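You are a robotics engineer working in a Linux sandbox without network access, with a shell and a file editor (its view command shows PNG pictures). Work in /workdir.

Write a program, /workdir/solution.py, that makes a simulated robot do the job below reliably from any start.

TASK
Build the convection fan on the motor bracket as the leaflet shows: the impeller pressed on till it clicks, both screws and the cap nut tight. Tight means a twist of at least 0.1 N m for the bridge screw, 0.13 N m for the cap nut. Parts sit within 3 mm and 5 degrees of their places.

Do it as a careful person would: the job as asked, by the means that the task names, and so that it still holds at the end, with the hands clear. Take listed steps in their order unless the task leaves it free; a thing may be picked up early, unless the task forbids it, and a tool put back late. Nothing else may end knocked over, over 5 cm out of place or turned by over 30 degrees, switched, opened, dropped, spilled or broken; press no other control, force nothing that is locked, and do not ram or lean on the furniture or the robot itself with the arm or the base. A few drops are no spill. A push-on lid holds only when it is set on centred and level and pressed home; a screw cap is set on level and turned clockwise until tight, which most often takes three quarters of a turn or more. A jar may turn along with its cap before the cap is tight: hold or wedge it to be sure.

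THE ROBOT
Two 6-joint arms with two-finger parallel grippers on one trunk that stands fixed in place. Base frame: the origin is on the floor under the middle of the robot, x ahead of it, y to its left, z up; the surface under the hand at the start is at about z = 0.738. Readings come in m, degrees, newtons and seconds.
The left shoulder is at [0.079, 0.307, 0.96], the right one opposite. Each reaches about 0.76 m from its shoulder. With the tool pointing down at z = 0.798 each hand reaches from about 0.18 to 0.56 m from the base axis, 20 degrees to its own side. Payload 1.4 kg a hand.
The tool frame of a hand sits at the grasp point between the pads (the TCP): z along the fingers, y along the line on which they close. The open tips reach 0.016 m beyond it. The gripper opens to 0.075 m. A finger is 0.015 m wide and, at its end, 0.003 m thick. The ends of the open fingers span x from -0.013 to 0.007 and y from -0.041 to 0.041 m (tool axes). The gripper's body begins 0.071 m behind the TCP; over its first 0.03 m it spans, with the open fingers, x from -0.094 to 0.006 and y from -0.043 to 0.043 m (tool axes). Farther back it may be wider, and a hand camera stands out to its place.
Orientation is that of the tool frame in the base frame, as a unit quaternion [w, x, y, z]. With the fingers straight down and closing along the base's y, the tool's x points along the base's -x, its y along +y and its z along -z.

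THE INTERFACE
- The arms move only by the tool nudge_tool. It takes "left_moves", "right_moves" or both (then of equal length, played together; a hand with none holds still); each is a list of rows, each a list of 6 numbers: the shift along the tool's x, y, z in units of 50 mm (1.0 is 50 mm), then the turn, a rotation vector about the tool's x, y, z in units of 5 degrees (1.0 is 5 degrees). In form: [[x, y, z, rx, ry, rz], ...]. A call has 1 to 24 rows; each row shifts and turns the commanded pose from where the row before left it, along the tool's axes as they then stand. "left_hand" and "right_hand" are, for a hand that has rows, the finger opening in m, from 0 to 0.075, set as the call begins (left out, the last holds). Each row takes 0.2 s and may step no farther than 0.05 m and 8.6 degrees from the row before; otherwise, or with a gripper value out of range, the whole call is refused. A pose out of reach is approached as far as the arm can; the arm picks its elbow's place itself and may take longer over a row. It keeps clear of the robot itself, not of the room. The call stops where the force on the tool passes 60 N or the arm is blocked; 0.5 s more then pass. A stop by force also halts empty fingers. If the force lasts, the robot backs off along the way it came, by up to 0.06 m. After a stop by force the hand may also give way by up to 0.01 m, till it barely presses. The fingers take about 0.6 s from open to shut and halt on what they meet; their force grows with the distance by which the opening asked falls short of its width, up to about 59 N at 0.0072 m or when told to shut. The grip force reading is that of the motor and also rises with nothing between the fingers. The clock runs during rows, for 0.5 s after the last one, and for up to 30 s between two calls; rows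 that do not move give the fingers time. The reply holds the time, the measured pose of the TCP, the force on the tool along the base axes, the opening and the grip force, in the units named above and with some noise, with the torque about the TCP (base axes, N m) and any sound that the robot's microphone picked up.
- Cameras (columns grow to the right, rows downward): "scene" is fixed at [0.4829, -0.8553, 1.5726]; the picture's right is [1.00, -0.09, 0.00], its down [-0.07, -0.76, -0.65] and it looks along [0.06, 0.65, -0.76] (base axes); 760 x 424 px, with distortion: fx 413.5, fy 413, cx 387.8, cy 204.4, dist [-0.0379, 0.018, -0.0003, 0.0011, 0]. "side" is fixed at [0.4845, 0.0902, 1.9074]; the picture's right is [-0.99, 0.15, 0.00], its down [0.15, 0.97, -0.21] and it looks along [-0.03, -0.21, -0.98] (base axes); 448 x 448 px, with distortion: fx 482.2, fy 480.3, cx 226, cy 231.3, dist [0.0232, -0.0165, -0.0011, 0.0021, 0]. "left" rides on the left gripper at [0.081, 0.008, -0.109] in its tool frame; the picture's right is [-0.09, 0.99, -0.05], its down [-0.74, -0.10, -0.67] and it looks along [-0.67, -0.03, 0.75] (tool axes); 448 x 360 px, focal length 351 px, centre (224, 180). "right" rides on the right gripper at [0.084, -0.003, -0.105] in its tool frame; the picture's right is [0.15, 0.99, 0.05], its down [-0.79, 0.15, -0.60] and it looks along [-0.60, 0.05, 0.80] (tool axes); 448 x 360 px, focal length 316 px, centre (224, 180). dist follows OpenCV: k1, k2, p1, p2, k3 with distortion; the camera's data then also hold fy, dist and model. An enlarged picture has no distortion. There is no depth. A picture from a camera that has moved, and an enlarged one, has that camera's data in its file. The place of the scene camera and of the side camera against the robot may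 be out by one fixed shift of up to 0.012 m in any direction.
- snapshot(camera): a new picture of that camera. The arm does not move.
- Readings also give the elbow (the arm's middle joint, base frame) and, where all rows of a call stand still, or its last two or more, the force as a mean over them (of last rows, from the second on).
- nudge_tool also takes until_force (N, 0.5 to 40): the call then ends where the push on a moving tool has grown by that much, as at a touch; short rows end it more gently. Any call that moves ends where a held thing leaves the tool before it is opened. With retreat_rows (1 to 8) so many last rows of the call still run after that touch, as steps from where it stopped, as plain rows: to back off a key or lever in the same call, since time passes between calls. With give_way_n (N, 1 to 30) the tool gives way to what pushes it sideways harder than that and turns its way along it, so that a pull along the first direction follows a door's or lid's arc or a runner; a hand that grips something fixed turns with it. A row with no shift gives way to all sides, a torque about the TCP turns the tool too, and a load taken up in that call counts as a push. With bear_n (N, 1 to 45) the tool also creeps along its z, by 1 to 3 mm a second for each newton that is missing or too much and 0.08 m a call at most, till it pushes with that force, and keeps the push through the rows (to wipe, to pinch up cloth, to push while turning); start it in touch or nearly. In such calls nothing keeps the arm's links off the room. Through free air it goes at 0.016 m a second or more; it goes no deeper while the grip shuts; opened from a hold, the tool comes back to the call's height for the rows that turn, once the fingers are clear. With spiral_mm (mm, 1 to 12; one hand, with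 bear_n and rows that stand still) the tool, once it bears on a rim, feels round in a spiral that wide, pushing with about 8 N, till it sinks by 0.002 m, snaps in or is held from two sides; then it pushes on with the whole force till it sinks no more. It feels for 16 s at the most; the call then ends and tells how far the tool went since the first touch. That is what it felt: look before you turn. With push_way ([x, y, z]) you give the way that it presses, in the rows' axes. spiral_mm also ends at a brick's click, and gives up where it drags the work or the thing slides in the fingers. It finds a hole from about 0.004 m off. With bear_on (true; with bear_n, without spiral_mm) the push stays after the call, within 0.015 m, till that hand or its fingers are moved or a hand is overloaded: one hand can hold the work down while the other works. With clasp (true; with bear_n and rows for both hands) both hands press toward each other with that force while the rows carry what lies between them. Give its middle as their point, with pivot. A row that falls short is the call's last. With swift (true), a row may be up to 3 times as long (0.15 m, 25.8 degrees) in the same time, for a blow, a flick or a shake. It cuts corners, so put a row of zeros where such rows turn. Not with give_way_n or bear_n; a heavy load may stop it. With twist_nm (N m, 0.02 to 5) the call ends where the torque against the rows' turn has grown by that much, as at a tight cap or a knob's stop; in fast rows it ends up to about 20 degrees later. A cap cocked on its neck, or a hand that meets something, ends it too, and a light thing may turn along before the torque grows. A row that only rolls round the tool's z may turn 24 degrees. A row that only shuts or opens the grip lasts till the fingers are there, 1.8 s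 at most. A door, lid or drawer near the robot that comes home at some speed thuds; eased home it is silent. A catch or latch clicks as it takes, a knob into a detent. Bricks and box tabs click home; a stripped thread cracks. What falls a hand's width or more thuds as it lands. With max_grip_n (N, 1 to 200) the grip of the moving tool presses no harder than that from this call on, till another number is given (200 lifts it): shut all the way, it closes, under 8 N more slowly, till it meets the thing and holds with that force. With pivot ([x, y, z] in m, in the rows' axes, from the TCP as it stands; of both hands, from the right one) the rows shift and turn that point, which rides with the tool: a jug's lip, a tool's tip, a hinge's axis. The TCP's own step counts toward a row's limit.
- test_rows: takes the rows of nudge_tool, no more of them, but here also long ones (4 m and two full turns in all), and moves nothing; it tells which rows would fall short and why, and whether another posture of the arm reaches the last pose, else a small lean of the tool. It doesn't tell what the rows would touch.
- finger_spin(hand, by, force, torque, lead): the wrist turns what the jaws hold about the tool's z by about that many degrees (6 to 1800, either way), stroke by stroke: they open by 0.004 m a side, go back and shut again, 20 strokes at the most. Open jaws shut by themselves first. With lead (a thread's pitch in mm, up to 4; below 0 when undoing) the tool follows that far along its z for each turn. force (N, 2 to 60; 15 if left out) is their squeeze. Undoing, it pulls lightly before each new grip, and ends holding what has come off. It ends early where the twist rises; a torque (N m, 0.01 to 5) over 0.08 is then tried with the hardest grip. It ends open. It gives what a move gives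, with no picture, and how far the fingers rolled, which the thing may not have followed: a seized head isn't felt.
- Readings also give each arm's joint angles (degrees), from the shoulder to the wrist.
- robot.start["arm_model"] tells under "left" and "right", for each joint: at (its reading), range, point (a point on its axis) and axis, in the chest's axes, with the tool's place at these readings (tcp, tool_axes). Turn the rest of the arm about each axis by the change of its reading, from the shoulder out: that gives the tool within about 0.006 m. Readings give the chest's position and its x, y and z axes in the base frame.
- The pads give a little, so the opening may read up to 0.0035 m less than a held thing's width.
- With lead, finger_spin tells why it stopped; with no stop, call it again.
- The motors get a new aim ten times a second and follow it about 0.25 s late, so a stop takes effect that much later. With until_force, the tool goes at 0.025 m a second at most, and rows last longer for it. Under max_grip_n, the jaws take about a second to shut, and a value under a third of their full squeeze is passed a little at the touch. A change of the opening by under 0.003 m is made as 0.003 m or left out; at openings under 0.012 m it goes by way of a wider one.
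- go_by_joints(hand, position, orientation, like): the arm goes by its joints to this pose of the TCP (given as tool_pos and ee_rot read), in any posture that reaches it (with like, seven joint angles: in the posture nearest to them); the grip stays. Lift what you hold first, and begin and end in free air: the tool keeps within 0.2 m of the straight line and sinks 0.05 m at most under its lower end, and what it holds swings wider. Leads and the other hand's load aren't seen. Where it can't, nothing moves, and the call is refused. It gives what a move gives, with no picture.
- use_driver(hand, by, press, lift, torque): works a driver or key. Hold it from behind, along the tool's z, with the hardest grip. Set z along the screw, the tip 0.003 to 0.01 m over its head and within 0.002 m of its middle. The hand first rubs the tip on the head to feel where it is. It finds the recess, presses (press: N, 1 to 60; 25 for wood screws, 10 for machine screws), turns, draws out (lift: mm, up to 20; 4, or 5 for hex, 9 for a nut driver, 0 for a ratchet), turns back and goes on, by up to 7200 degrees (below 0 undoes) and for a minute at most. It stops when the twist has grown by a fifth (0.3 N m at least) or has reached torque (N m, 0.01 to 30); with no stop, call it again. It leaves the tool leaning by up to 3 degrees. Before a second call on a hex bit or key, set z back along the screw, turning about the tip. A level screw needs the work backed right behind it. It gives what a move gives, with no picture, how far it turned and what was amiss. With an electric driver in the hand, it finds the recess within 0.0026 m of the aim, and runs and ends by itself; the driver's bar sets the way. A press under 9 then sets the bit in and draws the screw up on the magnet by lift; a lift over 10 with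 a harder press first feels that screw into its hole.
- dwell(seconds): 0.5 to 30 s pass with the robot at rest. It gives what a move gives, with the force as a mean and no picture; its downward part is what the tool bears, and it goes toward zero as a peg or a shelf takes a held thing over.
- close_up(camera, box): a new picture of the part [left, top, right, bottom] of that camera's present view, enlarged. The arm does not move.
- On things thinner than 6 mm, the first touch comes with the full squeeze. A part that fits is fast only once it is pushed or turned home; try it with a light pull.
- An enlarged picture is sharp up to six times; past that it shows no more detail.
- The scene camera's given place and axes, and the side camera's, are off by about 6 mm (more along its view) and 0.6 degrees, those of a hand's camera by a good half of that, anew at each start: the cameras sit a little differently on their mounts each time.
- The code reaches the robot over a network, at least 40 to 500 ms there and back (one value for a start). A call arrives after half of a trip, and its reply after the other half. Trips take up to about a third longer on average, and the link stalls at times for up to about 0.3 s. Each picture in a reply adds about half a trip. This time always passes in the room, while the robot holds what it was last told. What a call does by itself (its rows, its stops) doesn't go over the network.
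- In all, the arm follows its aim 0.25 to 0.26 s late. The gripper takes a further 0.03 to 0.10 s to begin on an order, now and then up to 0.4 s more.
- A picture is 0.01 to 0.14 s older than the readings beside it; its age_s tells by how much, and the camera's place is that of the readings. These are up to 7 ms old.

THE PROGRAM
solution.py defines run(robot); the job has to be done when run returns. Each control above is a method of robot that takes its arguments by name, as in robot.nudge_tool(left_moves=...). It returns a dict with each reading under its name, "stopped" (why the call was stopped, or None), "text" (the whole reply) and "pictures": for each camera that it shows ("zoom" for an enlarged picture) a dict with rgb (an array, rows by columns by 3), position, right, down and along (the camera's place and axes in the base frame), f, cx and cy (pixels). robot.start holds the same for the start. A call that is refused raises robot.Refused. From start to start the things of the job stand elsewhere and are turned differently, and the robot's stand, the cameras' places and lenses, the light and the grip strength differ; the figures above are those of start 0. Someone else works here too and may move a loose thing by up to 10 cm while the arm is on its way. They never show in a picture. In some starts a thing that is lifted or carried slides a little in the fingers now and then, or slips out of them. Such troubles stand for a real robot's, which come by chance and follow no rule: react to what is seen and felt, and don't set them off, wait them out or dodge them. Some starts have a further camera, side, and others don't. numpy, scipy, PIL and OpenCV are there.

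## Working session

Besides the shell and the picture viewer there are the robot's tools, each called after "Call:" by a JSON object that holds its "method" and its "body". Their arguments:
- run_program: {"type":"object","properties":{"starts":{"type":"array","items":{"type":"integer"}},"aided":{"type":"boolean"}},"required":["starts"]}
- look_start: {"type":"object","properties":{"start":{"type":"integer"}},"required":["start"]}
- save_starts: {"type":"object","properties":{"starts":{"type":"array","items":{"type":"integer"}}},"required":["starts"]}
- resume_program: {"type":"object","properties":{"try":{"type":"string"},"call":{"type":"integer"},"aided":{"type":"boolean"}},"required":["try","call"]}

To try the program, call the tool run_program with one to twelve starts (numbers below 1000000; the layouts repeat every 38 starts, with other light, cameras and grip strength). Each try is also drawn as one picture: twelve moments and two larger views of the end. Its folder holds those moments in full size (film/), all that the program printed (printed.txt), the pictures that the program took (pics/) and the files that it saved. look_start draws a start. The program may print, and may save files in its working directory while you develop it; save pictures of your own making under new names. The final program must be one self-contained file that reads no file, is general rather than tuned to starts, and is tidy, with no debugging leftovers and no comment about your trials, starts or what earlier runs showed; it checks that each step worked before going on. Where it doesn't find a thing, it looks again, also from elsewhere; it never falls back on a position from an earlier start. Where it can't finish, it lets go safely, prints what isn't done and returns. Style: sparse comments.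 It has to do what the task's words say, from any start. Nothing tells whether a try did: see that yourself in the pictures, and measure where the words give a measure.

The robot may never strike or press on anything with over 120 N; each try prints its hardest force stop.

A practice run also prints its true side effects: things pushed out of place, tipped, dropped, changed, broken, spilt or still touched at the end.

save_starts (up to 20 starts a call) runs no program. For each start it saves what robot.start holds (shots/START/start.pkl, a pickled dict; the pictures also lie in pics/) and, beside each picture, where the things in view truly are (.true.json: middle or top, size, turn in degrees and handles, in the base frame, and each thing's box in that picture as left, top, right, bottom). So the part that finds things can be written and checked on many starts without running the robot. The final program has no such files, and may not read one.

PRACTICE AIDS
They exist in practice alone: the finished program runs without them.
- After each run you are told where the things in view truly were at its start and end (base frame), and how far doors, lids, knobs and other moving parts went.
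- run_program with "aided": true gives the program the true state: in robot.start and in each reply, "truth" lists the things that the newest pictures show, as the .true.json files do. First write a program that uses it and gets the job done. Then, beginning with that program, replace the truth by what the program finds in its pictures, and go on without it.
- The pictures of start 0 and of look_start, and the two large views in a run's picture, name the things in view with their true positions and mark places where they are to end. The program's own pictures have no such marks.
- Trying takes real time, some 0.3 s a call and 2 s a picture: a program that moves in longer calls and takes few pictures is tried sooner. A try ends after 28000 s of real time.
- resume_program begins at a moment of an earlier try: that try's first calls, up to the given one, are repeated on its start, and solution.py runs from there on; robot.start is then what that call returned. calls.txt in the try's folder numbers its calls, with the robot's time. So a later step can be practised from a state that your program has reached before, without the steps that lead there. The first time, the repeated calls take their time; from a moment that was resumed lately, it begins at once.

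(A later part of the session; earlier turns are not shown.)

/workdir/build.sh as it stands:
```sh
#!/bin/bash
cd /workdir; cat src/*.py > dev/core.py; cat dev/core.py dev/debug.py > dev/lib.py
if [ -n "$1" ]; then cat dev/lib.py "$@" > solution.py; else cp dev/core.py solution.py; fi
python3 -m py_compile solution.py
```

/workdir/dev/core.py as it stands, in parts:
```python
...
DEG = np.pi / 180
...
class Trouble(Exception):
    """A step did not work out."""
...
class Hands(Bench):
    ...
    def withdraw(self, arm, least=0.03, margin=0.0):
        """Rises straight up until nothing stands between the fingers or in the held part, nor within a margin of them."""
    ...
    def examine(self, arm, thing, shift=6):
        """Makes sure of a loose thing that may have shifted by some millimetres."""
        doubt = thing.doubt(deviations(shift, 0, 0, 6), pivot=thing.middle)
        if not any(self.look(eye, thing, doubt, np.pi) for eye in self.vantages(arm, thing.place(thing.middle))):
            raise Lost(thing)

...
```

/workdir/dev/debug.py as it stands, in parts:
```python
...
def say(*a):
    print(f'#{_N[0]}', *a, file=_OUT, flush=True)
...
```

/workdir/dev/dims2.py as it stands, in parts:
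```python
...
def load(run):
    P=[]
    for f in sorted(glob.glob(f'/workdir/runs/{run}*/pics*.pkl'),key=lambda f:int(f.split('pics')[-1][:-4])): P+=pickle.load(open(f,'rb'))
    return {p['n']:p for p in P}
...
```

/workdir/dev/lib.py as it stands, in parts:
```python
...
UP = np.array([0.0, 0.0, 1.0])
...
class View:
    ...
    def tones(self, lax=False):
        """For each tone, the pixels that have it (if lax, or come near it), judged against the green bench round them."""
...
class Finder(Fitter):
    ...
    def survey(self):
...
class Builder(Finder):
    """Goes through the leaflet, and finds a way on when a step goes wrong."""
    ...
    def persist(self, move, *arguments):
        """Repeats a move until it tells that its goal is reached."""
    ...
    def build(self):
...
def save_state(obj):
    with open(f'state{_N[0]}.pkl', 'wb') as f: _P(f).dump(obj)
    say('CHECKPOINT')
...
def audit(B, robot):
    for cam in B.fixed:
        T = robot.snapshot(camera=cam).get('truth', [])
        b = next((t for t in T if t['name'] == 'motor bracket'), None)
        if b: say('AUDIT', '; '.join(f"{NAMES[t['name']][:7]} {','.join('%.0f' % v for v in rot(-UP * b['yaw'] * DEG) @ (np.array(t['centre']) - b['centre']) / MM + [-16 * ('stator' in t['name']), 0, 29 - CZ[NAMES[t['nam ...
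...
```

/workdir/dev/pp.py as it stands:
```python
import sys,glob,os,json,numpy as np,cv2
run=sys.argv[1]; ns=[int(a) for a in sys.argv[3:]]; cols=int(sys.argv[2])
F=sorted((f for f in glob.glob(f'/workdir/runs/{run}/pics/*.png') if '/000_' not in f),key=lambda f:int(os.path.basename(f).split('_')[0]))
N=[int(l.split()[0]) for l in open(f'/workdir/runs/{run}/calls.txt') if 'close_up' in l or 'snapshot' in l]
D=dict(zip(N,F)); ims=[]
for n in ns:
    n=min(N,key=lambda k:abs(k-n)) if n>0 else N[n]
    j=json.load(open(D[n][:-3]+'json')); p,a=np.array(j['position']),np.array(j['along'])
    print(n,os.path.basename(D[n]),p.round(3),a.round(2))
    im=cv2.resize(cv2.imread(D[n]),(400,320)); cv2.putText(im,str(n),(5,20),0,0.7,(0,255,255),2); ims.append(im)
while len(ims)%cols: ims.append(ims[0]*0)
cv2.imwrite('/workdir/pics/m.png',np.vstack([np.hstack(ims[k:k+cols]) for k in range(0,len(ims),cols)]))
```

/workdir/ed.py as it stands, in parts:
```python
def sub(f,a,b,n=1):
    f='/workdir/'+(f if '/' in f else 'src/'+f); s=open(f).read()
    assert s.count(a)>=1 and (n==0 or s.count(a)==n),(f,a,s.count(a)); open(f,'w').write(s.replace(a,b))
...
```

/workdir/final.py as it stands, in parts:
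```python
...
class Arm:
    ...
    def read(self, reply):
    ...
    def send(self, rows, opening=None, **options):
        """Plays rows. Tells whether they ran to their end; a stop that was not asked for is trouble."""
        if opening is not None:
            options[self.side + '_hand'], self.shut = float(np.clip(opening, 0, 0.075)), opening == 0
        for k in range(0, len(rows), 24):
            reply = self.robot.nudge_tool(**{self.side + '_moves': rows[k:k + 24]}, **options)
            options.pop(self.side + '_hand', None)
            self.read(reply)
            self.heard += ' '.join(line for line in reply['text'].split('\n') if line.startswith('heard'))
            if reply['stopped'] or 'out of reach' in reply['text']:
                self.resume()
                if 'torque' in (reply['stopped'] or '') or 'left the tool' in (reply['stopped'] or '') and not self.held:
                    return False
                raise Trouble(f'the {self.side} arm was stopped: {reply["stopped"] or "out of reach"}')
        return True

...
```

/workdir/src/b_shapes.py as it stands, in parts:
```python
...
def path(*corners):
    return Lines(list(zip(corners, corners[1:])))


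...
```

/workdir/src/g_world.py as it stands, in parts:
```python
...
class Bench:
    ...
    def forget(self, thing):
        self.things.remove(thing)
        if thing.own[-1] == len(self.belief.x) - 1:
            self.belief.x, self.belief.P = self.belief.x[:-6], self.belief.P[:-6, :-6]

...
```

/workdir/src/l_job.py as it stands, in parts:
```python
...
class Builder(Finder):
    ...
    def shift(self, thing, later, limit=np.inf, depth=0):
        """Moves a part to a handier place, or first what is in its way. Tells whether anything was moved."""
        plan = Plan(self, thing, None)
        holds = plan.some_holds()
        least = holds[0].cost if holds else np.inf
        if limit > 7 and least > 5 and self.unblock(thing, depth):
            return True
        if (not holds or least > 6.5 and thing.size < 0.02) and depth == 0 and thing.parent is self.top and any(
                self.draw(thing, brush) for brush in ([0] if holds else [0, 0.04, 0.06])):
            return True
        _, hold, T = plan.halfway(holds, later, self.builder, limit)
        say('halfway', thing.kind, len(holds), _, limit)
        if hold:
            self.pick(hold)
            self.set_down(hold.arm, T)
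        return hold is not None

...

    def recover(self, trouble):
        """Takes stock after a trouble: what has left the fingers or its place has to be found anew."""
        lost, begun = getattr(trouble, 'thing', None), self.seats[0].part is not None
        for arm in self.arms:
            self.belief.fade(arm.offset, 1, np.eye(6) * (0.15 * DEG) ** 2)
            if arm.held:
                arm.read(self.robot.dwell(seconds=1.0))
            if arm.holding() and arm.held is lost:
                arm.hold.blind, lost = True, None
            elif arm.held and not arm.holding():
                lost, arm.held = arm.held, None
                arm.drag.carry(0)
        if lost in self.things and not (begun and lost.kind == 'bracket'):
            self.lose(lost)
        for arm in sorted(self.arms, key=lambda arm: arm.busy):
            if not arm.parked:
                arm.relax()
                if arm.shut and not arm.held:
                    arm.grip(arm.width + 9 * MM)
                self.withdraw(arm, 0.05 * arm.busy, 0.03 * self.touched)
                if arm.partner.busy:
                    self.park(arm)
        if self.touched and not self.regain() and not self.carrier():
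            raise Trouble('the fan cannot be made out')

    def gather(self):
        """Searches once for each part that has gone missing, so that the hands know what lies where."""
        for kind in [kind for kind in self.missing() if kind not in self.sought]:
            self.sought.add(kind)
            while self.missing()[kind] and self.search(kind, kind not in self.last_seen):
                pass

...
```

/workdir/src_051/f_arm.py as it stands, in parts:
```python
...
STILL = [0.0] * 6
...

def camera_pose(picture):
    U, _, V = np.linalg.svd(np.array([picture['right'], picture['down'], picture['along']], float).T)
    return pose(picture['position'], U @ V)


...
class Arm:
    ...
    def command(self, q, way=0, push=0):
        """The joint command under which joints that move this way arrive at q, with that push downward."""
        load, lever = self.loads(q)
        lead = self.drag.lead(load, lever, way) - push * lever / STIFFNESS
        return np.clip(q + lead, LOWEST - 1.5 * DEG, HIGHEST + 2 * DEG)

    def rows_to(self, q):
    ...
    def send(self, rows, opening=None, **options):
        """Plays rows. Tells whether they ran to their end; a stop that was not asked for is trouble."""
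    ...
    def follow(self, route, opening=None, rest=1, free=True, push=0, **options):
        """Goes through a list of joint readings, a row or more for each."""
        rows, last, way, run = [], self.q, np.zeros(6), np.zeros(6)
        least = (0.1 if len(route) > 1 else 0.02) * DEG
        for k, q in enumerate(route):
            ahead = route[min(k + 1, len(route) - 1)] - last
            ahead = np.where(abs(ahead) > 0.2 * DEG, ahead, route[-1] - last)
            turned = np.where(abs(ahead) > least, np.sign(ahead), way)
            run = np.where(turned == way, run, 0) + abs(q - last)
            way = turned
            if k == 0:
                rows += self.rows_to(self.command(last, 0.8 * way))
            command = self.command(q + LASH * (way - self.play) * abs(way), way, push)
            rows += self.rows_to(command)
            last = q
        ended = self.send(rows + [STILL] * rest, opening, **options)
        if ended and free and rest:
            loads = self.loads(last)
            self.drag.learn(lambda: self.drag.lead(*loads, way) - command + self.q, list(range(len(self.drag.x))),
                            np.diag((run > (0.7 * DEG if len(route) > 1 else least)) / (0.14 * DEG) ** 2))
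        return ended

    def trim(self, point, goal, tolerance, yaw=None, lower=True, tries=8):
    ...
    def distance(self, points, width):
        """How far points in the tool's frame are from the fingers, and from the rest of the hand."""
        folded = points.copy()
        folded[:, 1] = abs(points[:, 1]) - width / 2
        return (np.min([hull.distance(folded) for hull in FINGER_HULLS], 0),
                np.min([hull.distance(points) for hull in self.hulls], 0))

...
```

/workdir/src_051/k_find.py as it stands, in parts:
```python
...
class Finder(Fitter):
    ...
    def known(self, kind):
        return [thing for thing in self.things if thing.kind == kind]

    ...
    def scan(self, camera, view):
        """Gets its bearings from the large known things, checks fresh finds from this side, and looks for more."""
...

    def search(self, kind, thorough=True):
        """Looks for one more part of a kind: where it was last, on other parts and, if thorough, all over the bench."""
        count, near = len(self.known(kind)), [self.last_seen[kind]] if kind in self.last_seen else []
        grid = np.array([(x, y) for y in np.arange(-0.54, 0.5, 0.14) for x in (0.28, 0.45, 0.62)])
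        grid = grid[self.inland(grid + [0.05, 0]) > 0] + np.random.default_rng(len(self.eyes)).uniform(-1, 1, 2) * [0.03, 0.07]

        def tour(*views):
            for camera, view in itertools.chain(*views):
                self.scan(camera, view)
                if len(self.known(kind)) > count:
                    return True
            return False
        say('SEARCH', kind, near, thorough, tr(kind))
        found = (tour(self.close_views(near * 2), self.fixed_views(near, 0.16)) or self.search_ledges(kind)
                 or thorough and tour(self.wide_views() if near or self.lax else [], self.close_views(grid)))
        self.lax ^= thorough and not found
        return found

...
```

View /workdir/pics/m.png

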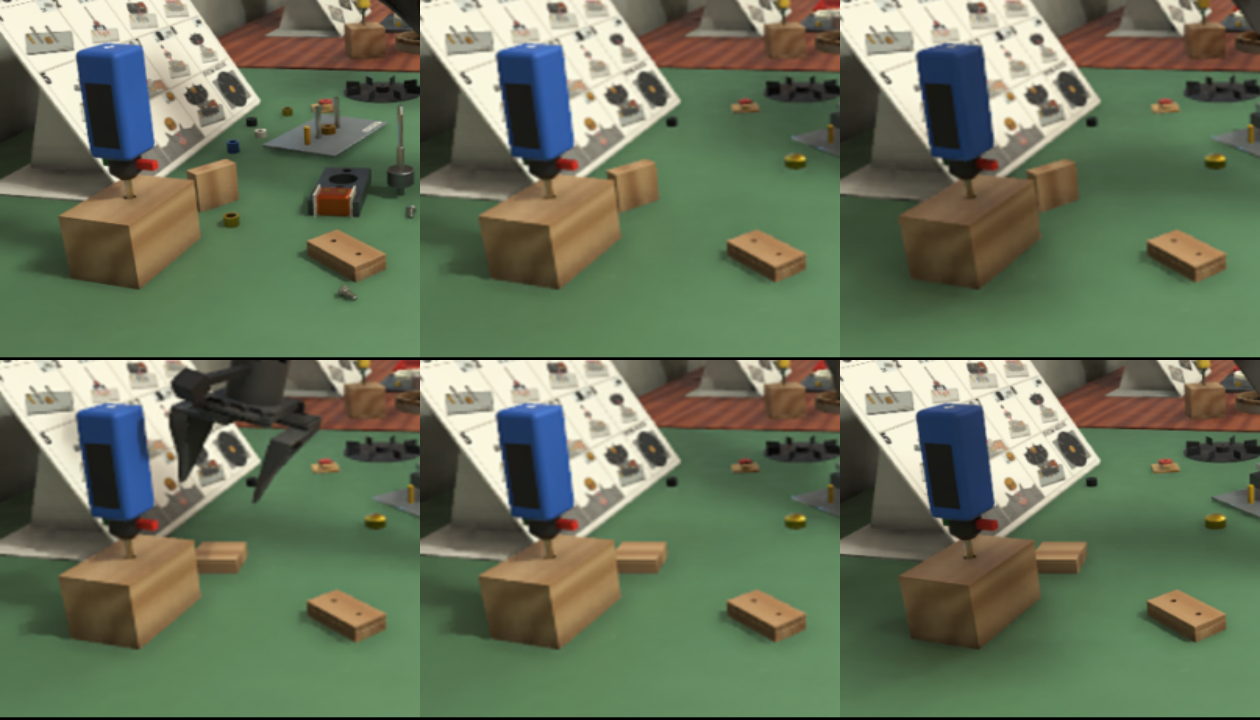

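```bash
cd /workdir && python3 - <<'EOF'
import sys,glob,os,json,numpy as np,cv2
run='051_start33'
F=sorted((f for f in glob.glob(f'/workdir/runs/{run}/pics/*.png') if '/000_' not in f),key=lambda f:int(os.path.basename(f).split('_')[0]))
N=[int(l.split()[0]) for l in open(f'/workdir/runs/{run}/calls.txt') if 'close_up' in l or 'snapshot' in l]
P=np.array([0.56,0.35,0.755]); ims=[]
for n,f in zip(N,F):
    if not 1270<n<1510: continue
    j=json.load(open(f[:-3]+'json')); d=P-j['position']; z=d@j['along']
    u=np.array([d@j['right'],d@j['down']])/z*j['f']+[j['cx'],j['cy']]
    im=cv2.imread(f); r=0.06/z*j['f']
    if z>0 and 0<u[0]<im.shape[1] and 0<u[1]<im.shape[0] and (r<260 or n>1490):
        c=cv2.warpAffine(im,np.array([[80/r,0,80-u[0]*80/r],[0,80/r,80-u[1]*80/r]]),(160,160)); cv2.putText(c,str(n),(5,20),0,0.6,(0,255,255),2); ims.append(c)
        if n>1480: print(n,np.round(j['position'],3),np.round(j['along'],2))
ims=ims[-32:]
while len(ims)%8: ims.append(ims[0]*0)
cv2.imwrite('/workdir/pics/m.png',np.vstack([np.hstack(ims[k:k+8]) for k in range(0,len(ims),8)]))
EOF
sed -n "1485,1503p" runs/051_start33/calls.txt | awk '{printf "%s %s %s; ",$1,$2,substr($4,1,5)}'
```

```text
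1482 [0.103 0.982 1.092] [ 0.34 -0.9  -0.29]
1491 [ 0.206 -0.038  1.788] [ 0.25  0.21 -0.95]
1493 [ 0.206 -0.038  1.788] [ 0.25  0.21 -0.95]
1504 [0.386 0.374 0.928] [ 0.78 -0.11 -0.61]
1485 2630.2 close; 1486 2631.0 close; 1487 2631.8 close; 1488 2632.7 close; 1489 2633.5 close; 1490 2634.2 close; 1491 2635.0 close; 1492 2636.0 close; 1493 2636.8 close; 1494 2658.9 nudge; 1495 2660.6 nudge; 1496 2661.0 close; 1497 2667.2 nudge; 1498 2668.7 nudge; 1499 2669.1 close; 1500 2672.2 nudge; 1501 2672.6 close; 1502 2674.4 go_by; 1503 2677.6 nudge; 
```

View /workdir/pics/m.png

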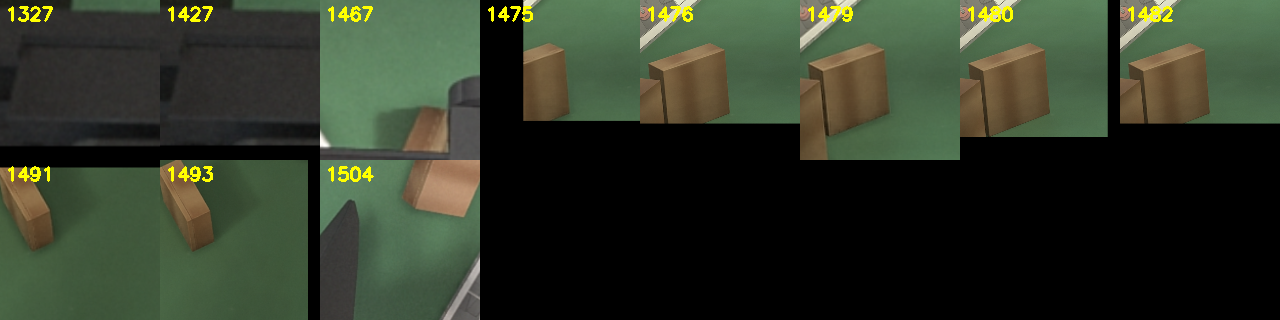

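```bash
cd /workdir && awk '/    def register/,/^# -+ the job/' final.py; grep -n "clutter" final.py | cut -c1-170; python3 dev/pp.py 051_start33 3 1493 1496 1499
```

```text
    def register(self, view, C):
        """The pose, near C, from which an earlier picture shows the things where they are now known to be."""
        kept = self.belief.x.copy(), self.belief.P.copy()
        self.belief.P *= 0.01
        view.frame = Frame(self.belief, None, C, deviations(3, 3, 0.4, 0.4))
        for thing in sorted(self.things, key=lambda thing: -thing.size):
            if self.shows(view, thing) > 0.5:
                self.measure(view, thing, least=0.55)
        C = view.frame.pose()
        self.belief.x, self.belief.P = kept
        view.maps.clear()
        return C

    def chart(self, solid):
        """Maps the bench's outline, and all that stands on it besides the parts."""
        _, labels, stats, _ = cv2.connectedComponentsWithStats(opened(~solid[0], 5, 5))
        top = filled(labels.shape, [np.argwhere(labels == 1 + stats[1:, cv2.CC_STAT_AREA].argmax())[:, ::-1]])
        self.shore = cv2.distanceTransform(top, cv2.DIST_L2, 5) * CELL
        known = cv2.dilate(filled(top.shape, [cells(thing.points()) for thing in self.things]), None)
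        foot = solid[0] & (self.shore > 2 * CELL) & (known == 0)
        leaflets = opened(foot, 5, 5) & cv2.dilate(opened(foot, 41, 13), np.ones((9, 25), np.uint8))
        blobs = cv2.connectedComponents(opened(foot & (leaflets == 0), 3, 3))[1]
        blocks = np.isin(blobs, blobs[(blobs > 0) & (self.shore > 0.03)])  # slivers along the edge are unseen bench
        heights = blocks * np.maximum(solid.cumprod(0, np.uint8).sum(0, int), 61 * (
            (solid[32:54].mean(0) > 0.9) & solid[:15].all(0)))  # a driver's handle stands out over its shaft
        heights = np.where(leaflets, np.minimum(1.9 * leaflets.cumsum(1), 66), heights)  # leaflets lean back
        x, y = np.meshgrid(*(CORNER[k] + CELL * np.arange(top.shape[1 - k]) for k in (0, 1)))
        beyond = cv2.distanceTransform(1 - top, cv2.DIST_L2, 5) * CELL
        heights[(abs(beyond - 0.06) < CELL / 2) & (y < -0.4) & (x > 0.4)] = 50  # the next table
        body = np.arange(67)[:, None, None] < heights
        k, j, i = np.nonzero(body & ~binary_erosion(body, border_value=1))
        points = np.column_stack([x[j, i], y[j, i], self.level() + (k + 0.5) * CELL])
        self.clutter = points[in_reach(points)]

    def survey(self):
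        sights, arms = [], {arm.side: arm for arm in self.arms}
        for arm in self.arms:
            arm.relax()
        for camera, view in self.wide_views():
            self.scan(camera, view)
            sights.append((view, arms.get(camera), arms[camera].q if camera in arms else None))
        for frame in [self.top] + self.known('bracket'):  # from here on, the map is held to these two
            now = self.belief.x[frame.own]
            self.belief.learn(lambda: self.belief.x[frame.own] - now, frame.own, np.diag(deviations(0.2, 0.2, 1, 0.2) ** -2))
        self.chart(carve([(view, self.register(view, arm.pose(q) @ arm.camera.local() if arm else view.frame.pose()))
                          for view, arm, q in sights], self.level()))


# ---------------------------------------------------------------- the job
969:        self.clutter = np.array(list(itertools.product(np.arange(0.5, 0.8, 0.01), np.arange(-0.7, 0.7, 0.01), [0.98])))
1125:        self.points = np.vstack([bench.clutter, *extra, *arms] + [thing.points() for thing in things])
2290:        """A part that was missed at first may stand in the map as clutter."""
2292:        near = cKDTree(points[:, :2]).query(self.clutter[:, :2])[0] < 0.012
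2294:            self.clutter = self.clutter[~near]
2450:        self.clutter = points[in_reach(points)]
2540:        fixed = np.vstack([self.clutter] + [rest.points() for rest in self.known('rest')])
1493 1565_zoom.png [ 0.206 -0.038  1.788] [ 0.25  0.21 -0.95]
1496 1568_zoom.png [0.482 0.386 0.871] [ 0.89  0.11 -0.44]
1499 1571_zoom.png [0.506 0.406 0.992] [ 0.15 -0.24 -0.96]
```

View /workdir/pics/m.png

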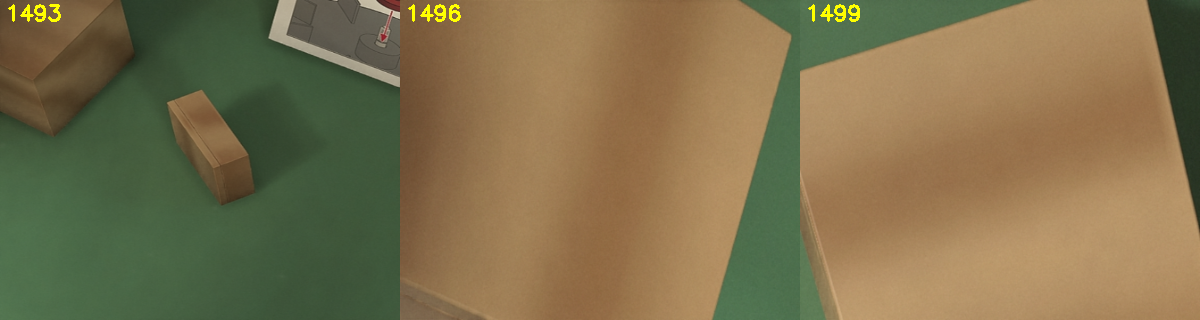

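```bash
cd /workdir && python3 - <<'EOF'
exec(open('/workdir/ed.py').read())
import re
s=open('/workdir/src/f_arm.py').read()
print(s[s.index("            if reply['stopped'] or"):s.index("        return True\n\n    def follow")])
s=open('/workdir/src/l_job.py').read()
print(s[s.index("    def recover"):s.index("    def gather")])
EOF
grep -n "class Lost" -B2 -A8 src/*.py; awk '/^def carve/,/^class Finder/' final.py; ls dev; cat dev/full.py; cat dev/map.py; awk '/    def sector/,/    def tighten/' final.py | head -60
```

```text
            if reply['stopped'] or 'out of reach' in reply['text']:
                self.resume()
                if 'torque' in (reply['stopped'] or '') or 'left the tool' in (reply['stopped'] or '') and not self.held:
                    return False
                raise Trouble(f'the {self.side} arm was stopped: {reply["stopped"] or "out of reach"}')

    def recover(self, trouble):
        """Takes stock after a trouble: what has left the fingers or its place has to be found anew."""
        lost, begun = getattr(trouble, 'thing', None), self.seats[0].part is not None
        for arm in self.arms:
            self.belief.fade(arm.offset, 1, np.eye(6) * (0.15 * DEG) ** 2)
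            if arm.held:
                arm.read(self.robot.dwell(seconds=1.0))
            if arm.holding() and arm.held is lost:
                arm.hold.blind, lost = True, None
            elif arm.held and not arm.holding():
                lost, arm.held = arm.held, None
                arm.drag.carry(0)
        if lost in self.things and not (begun and lost.kind == 'bracket'):
            self.lose(lost)
        for arm in sorted(self.arms, key=lambda arm: arm.busy):
            if not arm.parked:
                arm.relax()
                if arm.shut and not arm.held:
                    arm.grip(arm.width + 9 * MM)
                self.withdraw(arm, 0.05 * arm.busy, 0.03 * self.touched)
                if arm.partner.busy:
                    self.park(arm)
        if self.touched and not self.regain() and not self.carrier():
            raise Trouble('the fan cannot be made out')


src/j_skills.py-8-
src/j_skills.py-9-
src/j_skills.py:10:class Lost(Trouble):
src/j_skills.py-11-    """A thing is not where it was thought to be."""
src/j_skills.py-12-
src/j_skills.py-13-    def __init__(self, thing):
src/j_skills.py-14-        super().__init__(f'the {thing.kind} is not where it should be')
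src/j_skills.py-15-        self.thing = thing
src/j_skills.py-16-
src/j_skills.py-17-
src/j_skills.py-18-class Seat:
def carve(sights, level):
    """The cells of the space over the bench through which no picture shows the bare bench."""
    clear = np.zeros((56, 400, 200), np.uint8)
    for view, C in sights:
        bare = cv2.erode(cv2.medianBlur(view.tones()['bench'].astype(np.uint8), 3), None)
        lens = np.array([[view.f, 0, view.centre[0]], [0, view.f, view.centre[1]], [0, 0, 1]]) @ inv(C)[:3]
        for k, layer in enumerate(clear):
            plane = np.array([[CELL, 0, CORNER[0]], [0, CELL, CORNER[1]], [0, 0, level + k * CELL], [0, 0, 1]])
            layer |= cv2.warpPerspective(bare, lens @ plane, layer.shape[::-1], flags=cv2.WARP_INVERSE_MAP)
    return clear == 0


def opened(mask, *size):
    return cv2.morphologyEx(mask.astype(np.uint8), cv2.MORPH_OPEN, np.ones(size, np.uint8))


def filled(shape, outlines):
    mask = np.zeros(shape, np.uint8)
    for points in outlines:
        cv2.fillConvexPoly(mask, cv2.convexHull(points.round().clip(-3000, 3000).astype(np.int32)), 1)
    return mask


def in_reach(points):
    return (points[:, 0] > 0.17) & (np.hypot(points[:, 0] - 0.08, abs(points[:, 1]) - 0.2) < 0.75)


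class Finder(Fitter):
base0.py
base1.py
bed.py
cal.py
cal2.py
calls.py
core.py
debug.py
debug051.py
det.py
dims.py
dims2.py
e1.py
e10.py
e11.py
e12.py
e13.py
e14.py
e15.py
e16.py
e17.py
e18.py
e2.py
e3.py
e4.py
e5.py
e6.py
e7.py
e8.py
e9.py
early.py
fake.py
full.py
ld.py
lib.py
lib039.py
lib040.py
lib041.py
lib044.py
lib048.py
lib049.py
lib050.py
lib051.py
map.py
off.py
one.py
pecks.py
plot.py
pp.py
reach.py
replay.py
res.py
sim.py
slips.py
spun.py
st.py
strokes.py
tq.py
trace.py
tru.py
vis0.py
LIMIT = 7000
def main(robot):
    global KEEP
    KEEP = False
    import os
    say('cwd', os.getcwd(), list(robot.start['pictures']))
    if int(robot.start['left_tool_pos'][0] * 1e4) % 5 == 0: robot.start['pictures'].pop('side', None); say('NO SIDE')
    B = Builder(robot)
    try: B.build(); say('DONE')
    except (Trouble, robot.Refused) as e: say('GAVE UP', e, _tb.format_exc()); print('GAVE UP', e)
    B.persist(B.finish)
    audit(B, robot)
exec(open('/workdir/dev/replay.py').read())
import sys
def drawmap(B,f):
    im=np.full((700,1400,3),255,np.uint8)
    px=lambda p:(int((0.7-p[1])*1000),int((0.85-p[0])*1000))
    for j,i in np.argwhere((B.shore>0)&(B.shore<0.005)): cv2.circle(im,px((CORNER[0]+i*CELL,CORNER[1]+j*CELL)),1,(0,160,0),-1)
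    for p in B.clutter[np.argsort(B.clutter[:,2])]:
        c=cv2.applyColorMap(np.uint8([[min((p[2]-B.level())*1000,255)]]),cv2.COLORMAP_JET)[0,0].tolist(); cv2.circle(im,px(p),2,c,-1)
    for t in B.things:
        for p in t.points(): cv2.circle(im,px(p),1,(0,0,0),-1)
        cv2.putText(im,t.kind,px(t.place()),0,0.4,(255,0,255))
    for a in B.arms: cv2.circle(im,px(a.base),50,(0,0,0),1)
    cv2.imwrite(f,im)
if __name__=='__main__':
    run=sys.argv[1]; drawmap(load_state(run,before(run,int(sys.argv[2])),None),'/workdir/pics/m.png')
    def sector(self, arm, thing, tool, width):
        """The longest run of clockwise turns about a part through which the hand can take this pose."""
        space, axis = Space(self, arm, [thing]), thing.place()

        def free(turn):
            T = yawed(turn, axis) @ pose(-axis) @ tool
            q = arm.joints(T)
            return slack(q) > 2 * DEG and min(space.hand_room(T, width, apply(T, TIP)[2] + 4 * MM), space.link_room(q)) > 3 * MM
        turns = arm.joints(tool)[5] - np.arange(-112, 113, 8) * DEG
        return max((list(run) for good, run in itertools.groupby(turns, free) if good), key=len, default=[])

    def tighten(self, seat, helper):
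```

```bash
cd /workdir && python3 - <<'EOF'
exec(open('/workdir/ed.py').read())
sub('f_arm.py',"""def camera_pose(picture):""",'''class Hindered(Trouble):
    """The arm would leave its reach, or meet the robot itself."""


def camera_pose(picture):''')
sub('f_arm.py',"""                if 'torque' in (reply['stopped'] or '') or 'left the tool' in (reply['stopped'] or '') and not self.held:
                    return False
                raise Trouble(f'the {self.side} arm was stopped: {reply["stopped"] or "out of reach"}')
""","""                if not reply['stopped']:
                    raise Hindered(f'the {self.side} arm cannot go on that way')
                if 'torque' in reply['stopped'] or 'left the tool' in reply['stopped'] and not self.held:
                    return False
                raise Trouble(f'the {self.side} arm was stopped: {reply["stopped"]}')
""")
sub('f_arm.py',"""        \"\"\"Goes through a list of joint readings, a row or more for each.\"\"\"
        rows, last, way, run = [], self.q, np.zeros(6), np.zeros(6)
        least = (0.1 if len(route) > 1 else 0.02) * DEG
""","""        \"\"\"Goes through a list of joint readings, a row or more for each. If hindered, it goes some way back.\"\"\"
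        rows, last, way, run = [], self.q, np.zeros(6), np.zeros(6)
        trail, least = np.array([self.q, *route]), (0.1 if len(route) > 1 else 0.02) * DEG
""")
sub('f_arm.py',"""        ended = self.send(rows + [STILL] * rest, opening, **options)
""","""        try:
            ended = self.send(rows + [STILL] * rest, opening, **options)
        except Hindered:
            passed = trail[:norm(trail - self.q, axis=1).argmin()]
            self.send([row for q in passed[:-6:-1] for row in self.rows_to(self.command(q))])
            raise
""")
sub('l_job.py',"""                self.withdraw(arm, 0.05 * arm.busy, 0.03 * self.touched)
                if arm.partner.busy:
""","""                with suppress(*[Hindered] * arm.partner.busy):
                    self.withdraw(arm, 0.05 * arm.busy, 0.03 * self.touched)
                if arm.partner.busy:
""")
sub('k_find.py',"""                self.scan(camera, view)
                if len(self.known(kind)) > count:
                    return True
""","""                self.scan(camera, view)
                if any([self.verify(thing) for thing in self.known(kind)[count:]]):
                    return True
""")
sub('k_find.py',"""    def search(self, kind, thorough=True):""",'''    def verify(self, thing):
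        """Keeps a find only if a hand's camera sees it too, from a safe distance."""
        with suppress(Lost):
            self.examine(None, thing)
            return True
        say('NOT VERIFIED', thing.kind)
        self.forget(thing)
        return False

    def search(self, kind, thorough=True):''')
s=open('/workdir/src/l_job.py').read()
s=s.replace("""                with suppress(*[Hindered] * arm.partner.busy):
                    self.withdraw(arm, 0.05 * arm.busy, 0.03 * self.touched)
                if arm.partner.busy:
""","""                with suppress(Hindered):
                    self.withdraw(arm, 0.05 * arm.busy, 0.03 * self.touched)
                arm.busy = False
                if arm.partner.busy:
""")
open('/workdir/src/l_job.py','w').write(s)
EOF
cat dev/debug.py | sed -n 1,64p | cut -c1-220; grep -n "def CHECKPOINT" -A14 dev/debug.py | cut -c1-200; grep -n "self.search(" src/*.py
```

```text
# ======== development harness ========
import pickle as _pk, time as _time, traceback as _tb
np.set_printoptions(suppress=True, precision=2, linewidth=200)
_OUT = None; _N = [0]; _PICS = []; _CALLS = []; TRUTH = {}; _FITS = []; SAVE_FITS = True; KEEP = True
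NAMES = {'motor bracket': 'bracket', 'motor rotor': 'rotor', 'motor stator': 'stator', 'thrust bush': 'bush', 'bearing bridge': 'bridge', 'cooling disc': 'disc', 'shaft collar': 'collar', 'fiber washer': 'washer', 'bridg
def say(*a):
    print(f'#{_N[0]}', *a, file=_OUT, flush=True)
_STD = ('tool_pos', 'ee_rot', 'contact_force', 'mean force', 'wrist_torque', 'grip_width', 'grasp_force', 'joint angles', 'elbow', 'chest', 'joints allow', 'times; it', 'taken', 'stops so far')
class Spy:
    def __init__(s, robot): s.r = robot; s.start = robot.start; s.Refused = robot.Refused
    def __getattr__(s, name):
        f = getattr(s.r, name)
        def call(**kw):
            _N[0] += 1
            r = f(**kw)
            ex = [l for l in r['text'].split('\n') if not l.startswith('t:') and not any(k in l.split(':')[0] for k in _STD)]
            if ex or r['stopped']: say('  REPLY', name, r['stopped'], ex)
            if 'truth' in r: TRUTH['now'] = r['truth']
            _CALLS.append((_N[0], name, kw, {k: v for k, v in r.items() if k != 'pictures'}))
            return r
        return call
def draw(view, items, sc=1, im=None):
    if im is None: im = cv2.resize(np.ascontiguousarray(view.rgb[..., ::-1]), None, fx=sc, fy=sc, interpolation=cv2.INTER_CUBIC)
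    for shapes, T, col, hid in items:
        P = outline(shapes, T, 4 * T[2, 3] / view.f)[0]; P = apply(T, P)
        if hid: P = P[~hid(P)]
        for x, y in view.pixels(P).clip(-9, 3000): cv2.circle(im, (int(round((x + .5) * sc - .5)), int(round((y + .5) * sc - .5))), sc // 2, col, -1)
    return im
_shoot = Bench.shoot
def shoot(self, camera, box=None):
    v = _shoot(self, camera, box); v.n = _N[0]; v.cam = camera
    if KEEP: _PICS.append(dict(n=v.n, cam=camera, png=cv2.imencode('.jpg', v.rgb, [1, 97])[1], f=v.f, cx=v.centre[0] + .5, cy=v.centre[1] + .5, C=v.frame.pose(), level=self.level(), arms=[(a.q.copy(), a.width, a.pose(), 
    return v
Bench.shoot = shoot
_match = match
def match(view, shapes, guesses, hidden):
    fit = _match(view, shapes, guesses, hidden); expected = guesses[len(guesses) // 2][0]
    name = next((n for n, s in DRAWINGS.items() if s is shapes or shapes[0] in s), 'other')
    if hasattr(view, 'n') and SAVE_FITS:
        C = view.frame.pose()
        if fit:
            say(f'   fit {view.cam} {name} score {fit.score:.2f} n {fit.count} share {fit.share:.2f} strain {fit.strain:.1f} d', C[:3, :3] @ (fit.T[:3, 3] - expected[:3, 3]) / MM, (C @ expected)[:3, :3] @ untwist(inv(exp
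            _FITS.append(dict(n=view.n, name=name, T=fit.T, info=fit.info, pull=fit.pull, score=fit.score, strain=fit.strain))
        else: say(f'   fit {view.cam} {name} none')
        view.im = draw(view, [(shapes, fit.T, (0, 0, 255) if fit.good(.45) else (255, 0, 255), hidden)] if fit else [(shapes, expected, (255, 255, 0), hidden)], im=getattr(view, 'im', None)); view.k = getattr(view, 'k', 
        if fit: cv2.putText(view.im, f'{name} {fit.score:.2f} {fit.strain:.0f}', (3, 15 + 13 * view.k), 0, .4, (0, 255, 255), 1)
        cv2.imwrite(f'f{view.n:04d}.jpg', view.im, [1, 90])
    return fit
def true_pose(t, level):
    k = NAMES[t['name']]; c = np.array(t['centre']); T = yawed(t['yaw'] * DEG, [c[0], c[1], level + (0.012 if k == 'washer' else 0)])
    if k == 'stator': T = T @ pose([-0.016, 0, 0])
    if k == 'screw': T = T @ yawed(np.pi / 2) @ pose([-.0078, 0, 0]) @ LYING['screw']
    return T
def run(robot):
    global _OUT
    _OUT = open('log.txt', 'w'); t0 = _time.time()
    if 'truth' in robot.start: TRUTH['now'] = robot.start['truth']
    try: main(Spy(robot))
    except Exception: say(_tb.format_exc()); print('EXC', _tb.format_exc()[-300:])
    finally:
        say('real', _time.time() - t0, 'cpu', _time.process_time(), 'MB', __import__('resource').getrusage(0).ru_maxrss // 1024)
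        _pk.dump((_CALLS, _FITS), open('log.pkl', 'wb'))
        for k in range(0, len(_PICS), 60): _pk.dump(_PICS[k:k + 60], open(f'pics{k // 60}.pkl', 'wb'))
119:def CHECKPOINT(B, pending):
120-    if _time.time() - _T0 > LIMIT: raise SystemError('time limit')
121-    if not pending and _N[0] > TRUTH.get('saved', -9) + 3: save_state(B); TRUTH['saved'] = _N[0]
122-_T0 = _time.time()
123-
124-def audit(B, robot):
125-    for cam in B.fixed:
126-        T = robot.snapshot(camera=cam).get('truth', [])
127-        b = next((t for t in T if t['name'] == 'motor bracket'), None)
128-        if b: say('AUDIT', '; '.join(f"{NAMES[t['name']][:7]} {','.join('%.0f' % v for v in rot(-UP * b['yaw'] * DEG) @ (np.array(t['centre']) - b['centre']) / MM + [-16 * ('stator' in t['name']),
129-_scan = Finder.scan
130-def scan(self, *a):
131-    if _time.time() - _T0 > LIMIT: raise SystemError('time limit')
132-    return _scan(self, *a)
133-Finder.scan = scan
src/l_job.py:110:        if not self.known('bracket') and not self.search('bracket'):
src/l_job.py:160:            if not self.loose(seat.kind) and not self.search(seat.kind):
src/l_job.py:217:            while self.missing()[kind] and self.search(kind, kind not in self.last_seen):
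```

```bash
cd /workdir && cat > dev/e19.py <<'EOF'
LIMIT = 3000
_carve = carve
def carve(sights, level):
    _pk.dump(([(cv2.imencode('.png', v.rgb)[1], v.f, v.centre, C, v.cam, np.packbits(v.tones()['bench'])) for v, C in sights], level), open('sights.pkl', 'wb'))
    return _carve(sights, level)
def main(robot):
    global KEEP
    KEEP = False
    b = next(t for t in robot.start['truth'] if t['name'] == 'motor bracket')
    B = Builder(robot)
    if norm(np.array(b['centre'][:2]) - [0.56, 0.15]) < 0.01:
        B.survey(); save_state(B); return
    try: B.build(); say('DONE')
    except (Trouble, robot.Refused) as e: say('GAVE UP', e, _tb.format_exc()); print('GAVE UP', e)
    B.persist(B.finish)
    audit(B, robot)
EOF
cp solution.py final_051.py; ./build.sh dev/e19.py && rm -rf src_052 && cp -r src src_052 && cp dev/lib.py dev/lib052.py
```

```text
(no output)
```

Call:
{"method": "run_program", "body": {"starts": [101,33], "aided": true}}

```text
start 101: the program ran to its end; ended at 1569 s after 916 calls; force stops 1, the hardest at 60 N; side effects: none; picture: runs/052_start101/film.png
truly, at the start (base frame, m): motor bracket middle [0.482, -0.01, 0.767], turned -21.0 degrees; long spacer middle [0.348, -0.256, 0.746], turned -146.0 degrees; short spacer middle [0.38, 0.024, 0.744], turned -53.0 degrees; long spacer middle [0.311, 0.015, 0.746], turned -150.0 degrees; short spacer middle [0.623, -0.141, 0.744], turned -27.0 degrees; motor rotor middle [0.468, 0.324, 0.797], turned 93.0 degrees; motor stator middle [0.343, 0.204, 0.752], turned 14.0 degrees; thrust bush middle [0.327, 0.33, 0.743], turned 78.0 degrees; bearing bridge middle [0.452, -0.278, 0.742], turned -81.0 degrees; cooling disc middle [0.46, -0.152, 0.744], turned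 86.0 degrees; shaft collar middle [0.453, 0.255, 0.744], turned -147.0 degrees; fiber washer middle [0.577, -0.136, 0.753], turned 104.0 degrees; bridge screw middle [0.482, 0.452, 0.742], turned 71.0 degrees; bridge screw middle [0.275, 0.261, 0.742], turned -55.0 degrees; fan impeller middle [0.587, -0.325, 0.747], turned -100.0 degrees; cap nut middle [0.336, -0.102, 0.746], turned -2.0 degrees
truly, at the end (base frame, m): motor bracket middle [0.359, -0.023, 0.767], turned -36.0 degrees; long spacer middle [0.381, -0.039, 0.752], turned -149.0 degrees; short spacer middle [0.38, -0.039, 0.786], turned -116.0 degrees; long spacer middle [0.338, -0.008, 0.752], turned -148.0 degrees; short spacer middle [0.338, -0.009, 0.786], turned -69.0 degrees; motor rotor middle [0.359, -0.024, 0.804], turned 81.0 degrees; motor stator middle [0.373, -0.033, 0.775], turned -36.0 degrees; thrust bush middle [0.359, -0.023, 0.786], turned 18.0 degrees; bearing bridge middle [0.36, -0.024, 0.797], turned -37.0 degrees; cooling disc middle [0.46, -0.152, 0.744], turned 86.0 degrees; shaft collar middle [0.453, 0.255, 0.744], turned -147.0 degrees; fiber washer middle [0.577, -0.136, 0.753], turned 104.0 degrees; bridge screw middle [0.338, -0.008, 0.797], turned -138.0 degrees; bridge screw middle [0.267, 0.053, 0.742], turned 102.0 degrees; fan impeller middle [0.587, -0.325, 0.747], turned -100.0 degrees; cap nut middle [0.336, -0.102, 0.746], turned -2.0 degrees
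EXC olution.py", line 2743, in persist
    CHECKPOINT(self, pending)
    ~~~~~~~~~~^^^^^^^^^^^^^^^
  File "solution.py", line 2907, in CHECKPOINT
    if _time.time() - _T0 > LIMIT: raise SystemError('time limit')
                                   ^^^^^^^^^^^^^^^^^^^^^^^^^^^^^^^
SystemError: time limit

start 33: the program ran to its end; ended at 173 s after 117 calls; force stops 0; side effects: none; picture: runs/052_start33/film.png
truly, at the start (base frame, m): motor bracket middle [0.56, 0.15, 0.768], turned -92.0 degrees; long spacer middle [0.443, -0.174, 0.747], turned -3.0 degrees; short spacer middle [0.518, 0.444, 0.745], turned 70.0 degrees; long spacer middle [0.647, 0.252, 0.747], turned -108.0 degrees; short spacer middle [0.669, 0.075, 0.745], turned -163.0 degrees; motor rotor middle [0.387, 0.308, 0.798], turned 83.0 degrees; motor stator middle [0.444, 0.342, 0.753], turned 107.0 degrees; thrust bush middle [0.648, 0.183, 0.744], turned -111.0 degrees; bearing bridge middle [0.312, 0.289, 0.743], turned 87.0 degrees; cooling disc middle [0.444, -0.225, 0.745], turned 62.0 degrees; shaft collar middle [0.69, 0.142, 0.745], turned -95.0 degrees; fiber washer middle [0.626, 0.029, 0.755], turned -63.0 degrees; bridge screw middle [0.345, 0.53, 0.743], turned 28.0 degrees; bridge screw middle [0.356, 0.357, 0.743], turned -22.0 degrees; fan impeller middle [0.586, -0.105, 0.748], turned -131.0 degrees; cap nut middle [0.378, 0.093, 0.747], turned -177.0 degrees
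truly, at the end (base frame, m): motor bracket middle [0.56, 0.15, 0.768], turned -92.0 degrees; long spacer middle [0.443, -0.174, 0.747], turned -3.0 degrees; short spacer middle [0.518, 0.444, 0.745], turned 70.0 degrees; long spacer middle [0.647, 0.252, 0.747], turned -108.0 degrees; short spacer middle [0.669, 0.075, 0.745], turned -163.0 degrees; motor rotor middle [0.387, 0.308, 0.798], turned 83.0 degrees; motor stator middle [0.444, 0.342, 0.753], turned 107.0 degrees; thrust bush middle [0.648, 0.183, 0.744], turned -111.0 degrees; bearing bridge middle [0.312, 0.289, 0.743], turned 87.0 degrees; cooling disc middle [0.444, -0.225, 0.745], turned 62.0 degrees; shaft collar middle [0.69, 0.142, 0.745], turned -95.0 degrees; fiber washer middle [0.626, 0.029, 0.755], turned -63.0 degrees; bridge screw middle [0.345, 0.53, 0.743], turned 28.0 degrees; bridge screw middle [0.356, 0.357, 0.743], turned -22.0 degrees; fan impeller middle [0.586, -0.105, 0.748], turned -131.0 degrees; cap nut middle [0.378, 0.093, 0.747], turned -177.0 degrees
```

```bash
cd /workdir; cat sm.sh lg.sh | head -20; grep -v "fit \|trim\|cand\|confirm" runs/052_start101/log.txt | awk -F'[# ]' '$2>440' | grep -i "PLAN\|trouble\|REPLY\|SEARCH\|FOUND\|VERIF\|real" | cut -c1-230 | tail -50; python3 dev/map.py 052_start33 117
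```

```text
#!/bin/bash
# sm.sh RUN : one summary per start
for d in /workdir/runs/$1_start*; do
  L=$d/log.txt
  echo "== ${d##*_start}: seated $(grep -c 'seated True' $L) tight $(grep -c 'tight True True' $L) picks $(grep -c ' PICK' $L) $(grep -E 'DONE|GAVE UP|^[A-Za-z]*Error' $L | head -1 | cut -c1-90) $(grep ' real ' $L | sed 's/\.[0-9]*//g')"
  grep TROUBLE $L | sed 's/ TROUBLE the//; s/ \[.*//; s/stopped in row.*hand)://; s/; the commanded.*//; s/is not where it should be/lost/' | tr '\n' ';' | cut -c1-${W:-600}; echo
done | grep -v '^$'
#!/bin/bash
# lg.sh START [RUN] ; F=1 keeps fits
R=$(ls -d /workdir/runs/$2*_start$1 | tail -1); P="  fit|  trim|^ +[~^]+$"; [ -n "$F" ] && P=" none$|  trim|^ +[~^]+$"
grep -v -E "$P" $R/log.txt | sed 's/np.float64//g; s/\(\.[0-9][0-9]\)[0-9]*/\1/g; s/  */ /g' | cut -c1-${W:-170}
#444 PLAN bush 0.6837428381430798
#476 PLAN bridge 1.1309361629207442
#505 PLAN screw 1.1266617693637735
#544 TROUBLE the screw is not where it should be [([482, 452, 742], 71.0, 76), ([267, 53, 742], 102.0, 76)]
#546 SEARCH screw [array([ 0.34, -0.  ,  0.8 ])] False [([482, 452, 742], 71.0, 76), ([267, 53, 742], 102.0, 76)]
#550 FOUND screw [262.45  56.7  736.04] 0.2 None [([482, 452, 742], 71.0, 76), ([267, 53, 742], 102.0, 76)]
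#553 PLAN screw 1.2699146937110704
#557 TROUBLE the screw has moved []
#558 PLAN screw 5.555816858442887
#578 PLAN screw 0.9233294559222689
#672   REPLY nudge_tool stopped in row 3 (right hand): the force on the tool passed its limit at 60 N (the readings are from after the stop); the commanded pose is now the measured one ['stopped in row 3 (right hand): the force on
#674 TROUBLE the right arm was stopped: stopped in row 3 (right hand): the force on the tool passed its limit at 60 N (the readings are from after the stop); the commanded pose is now the measured one []
#916 real 3067.49445438385 cpu 188.471749883 MB 269
```

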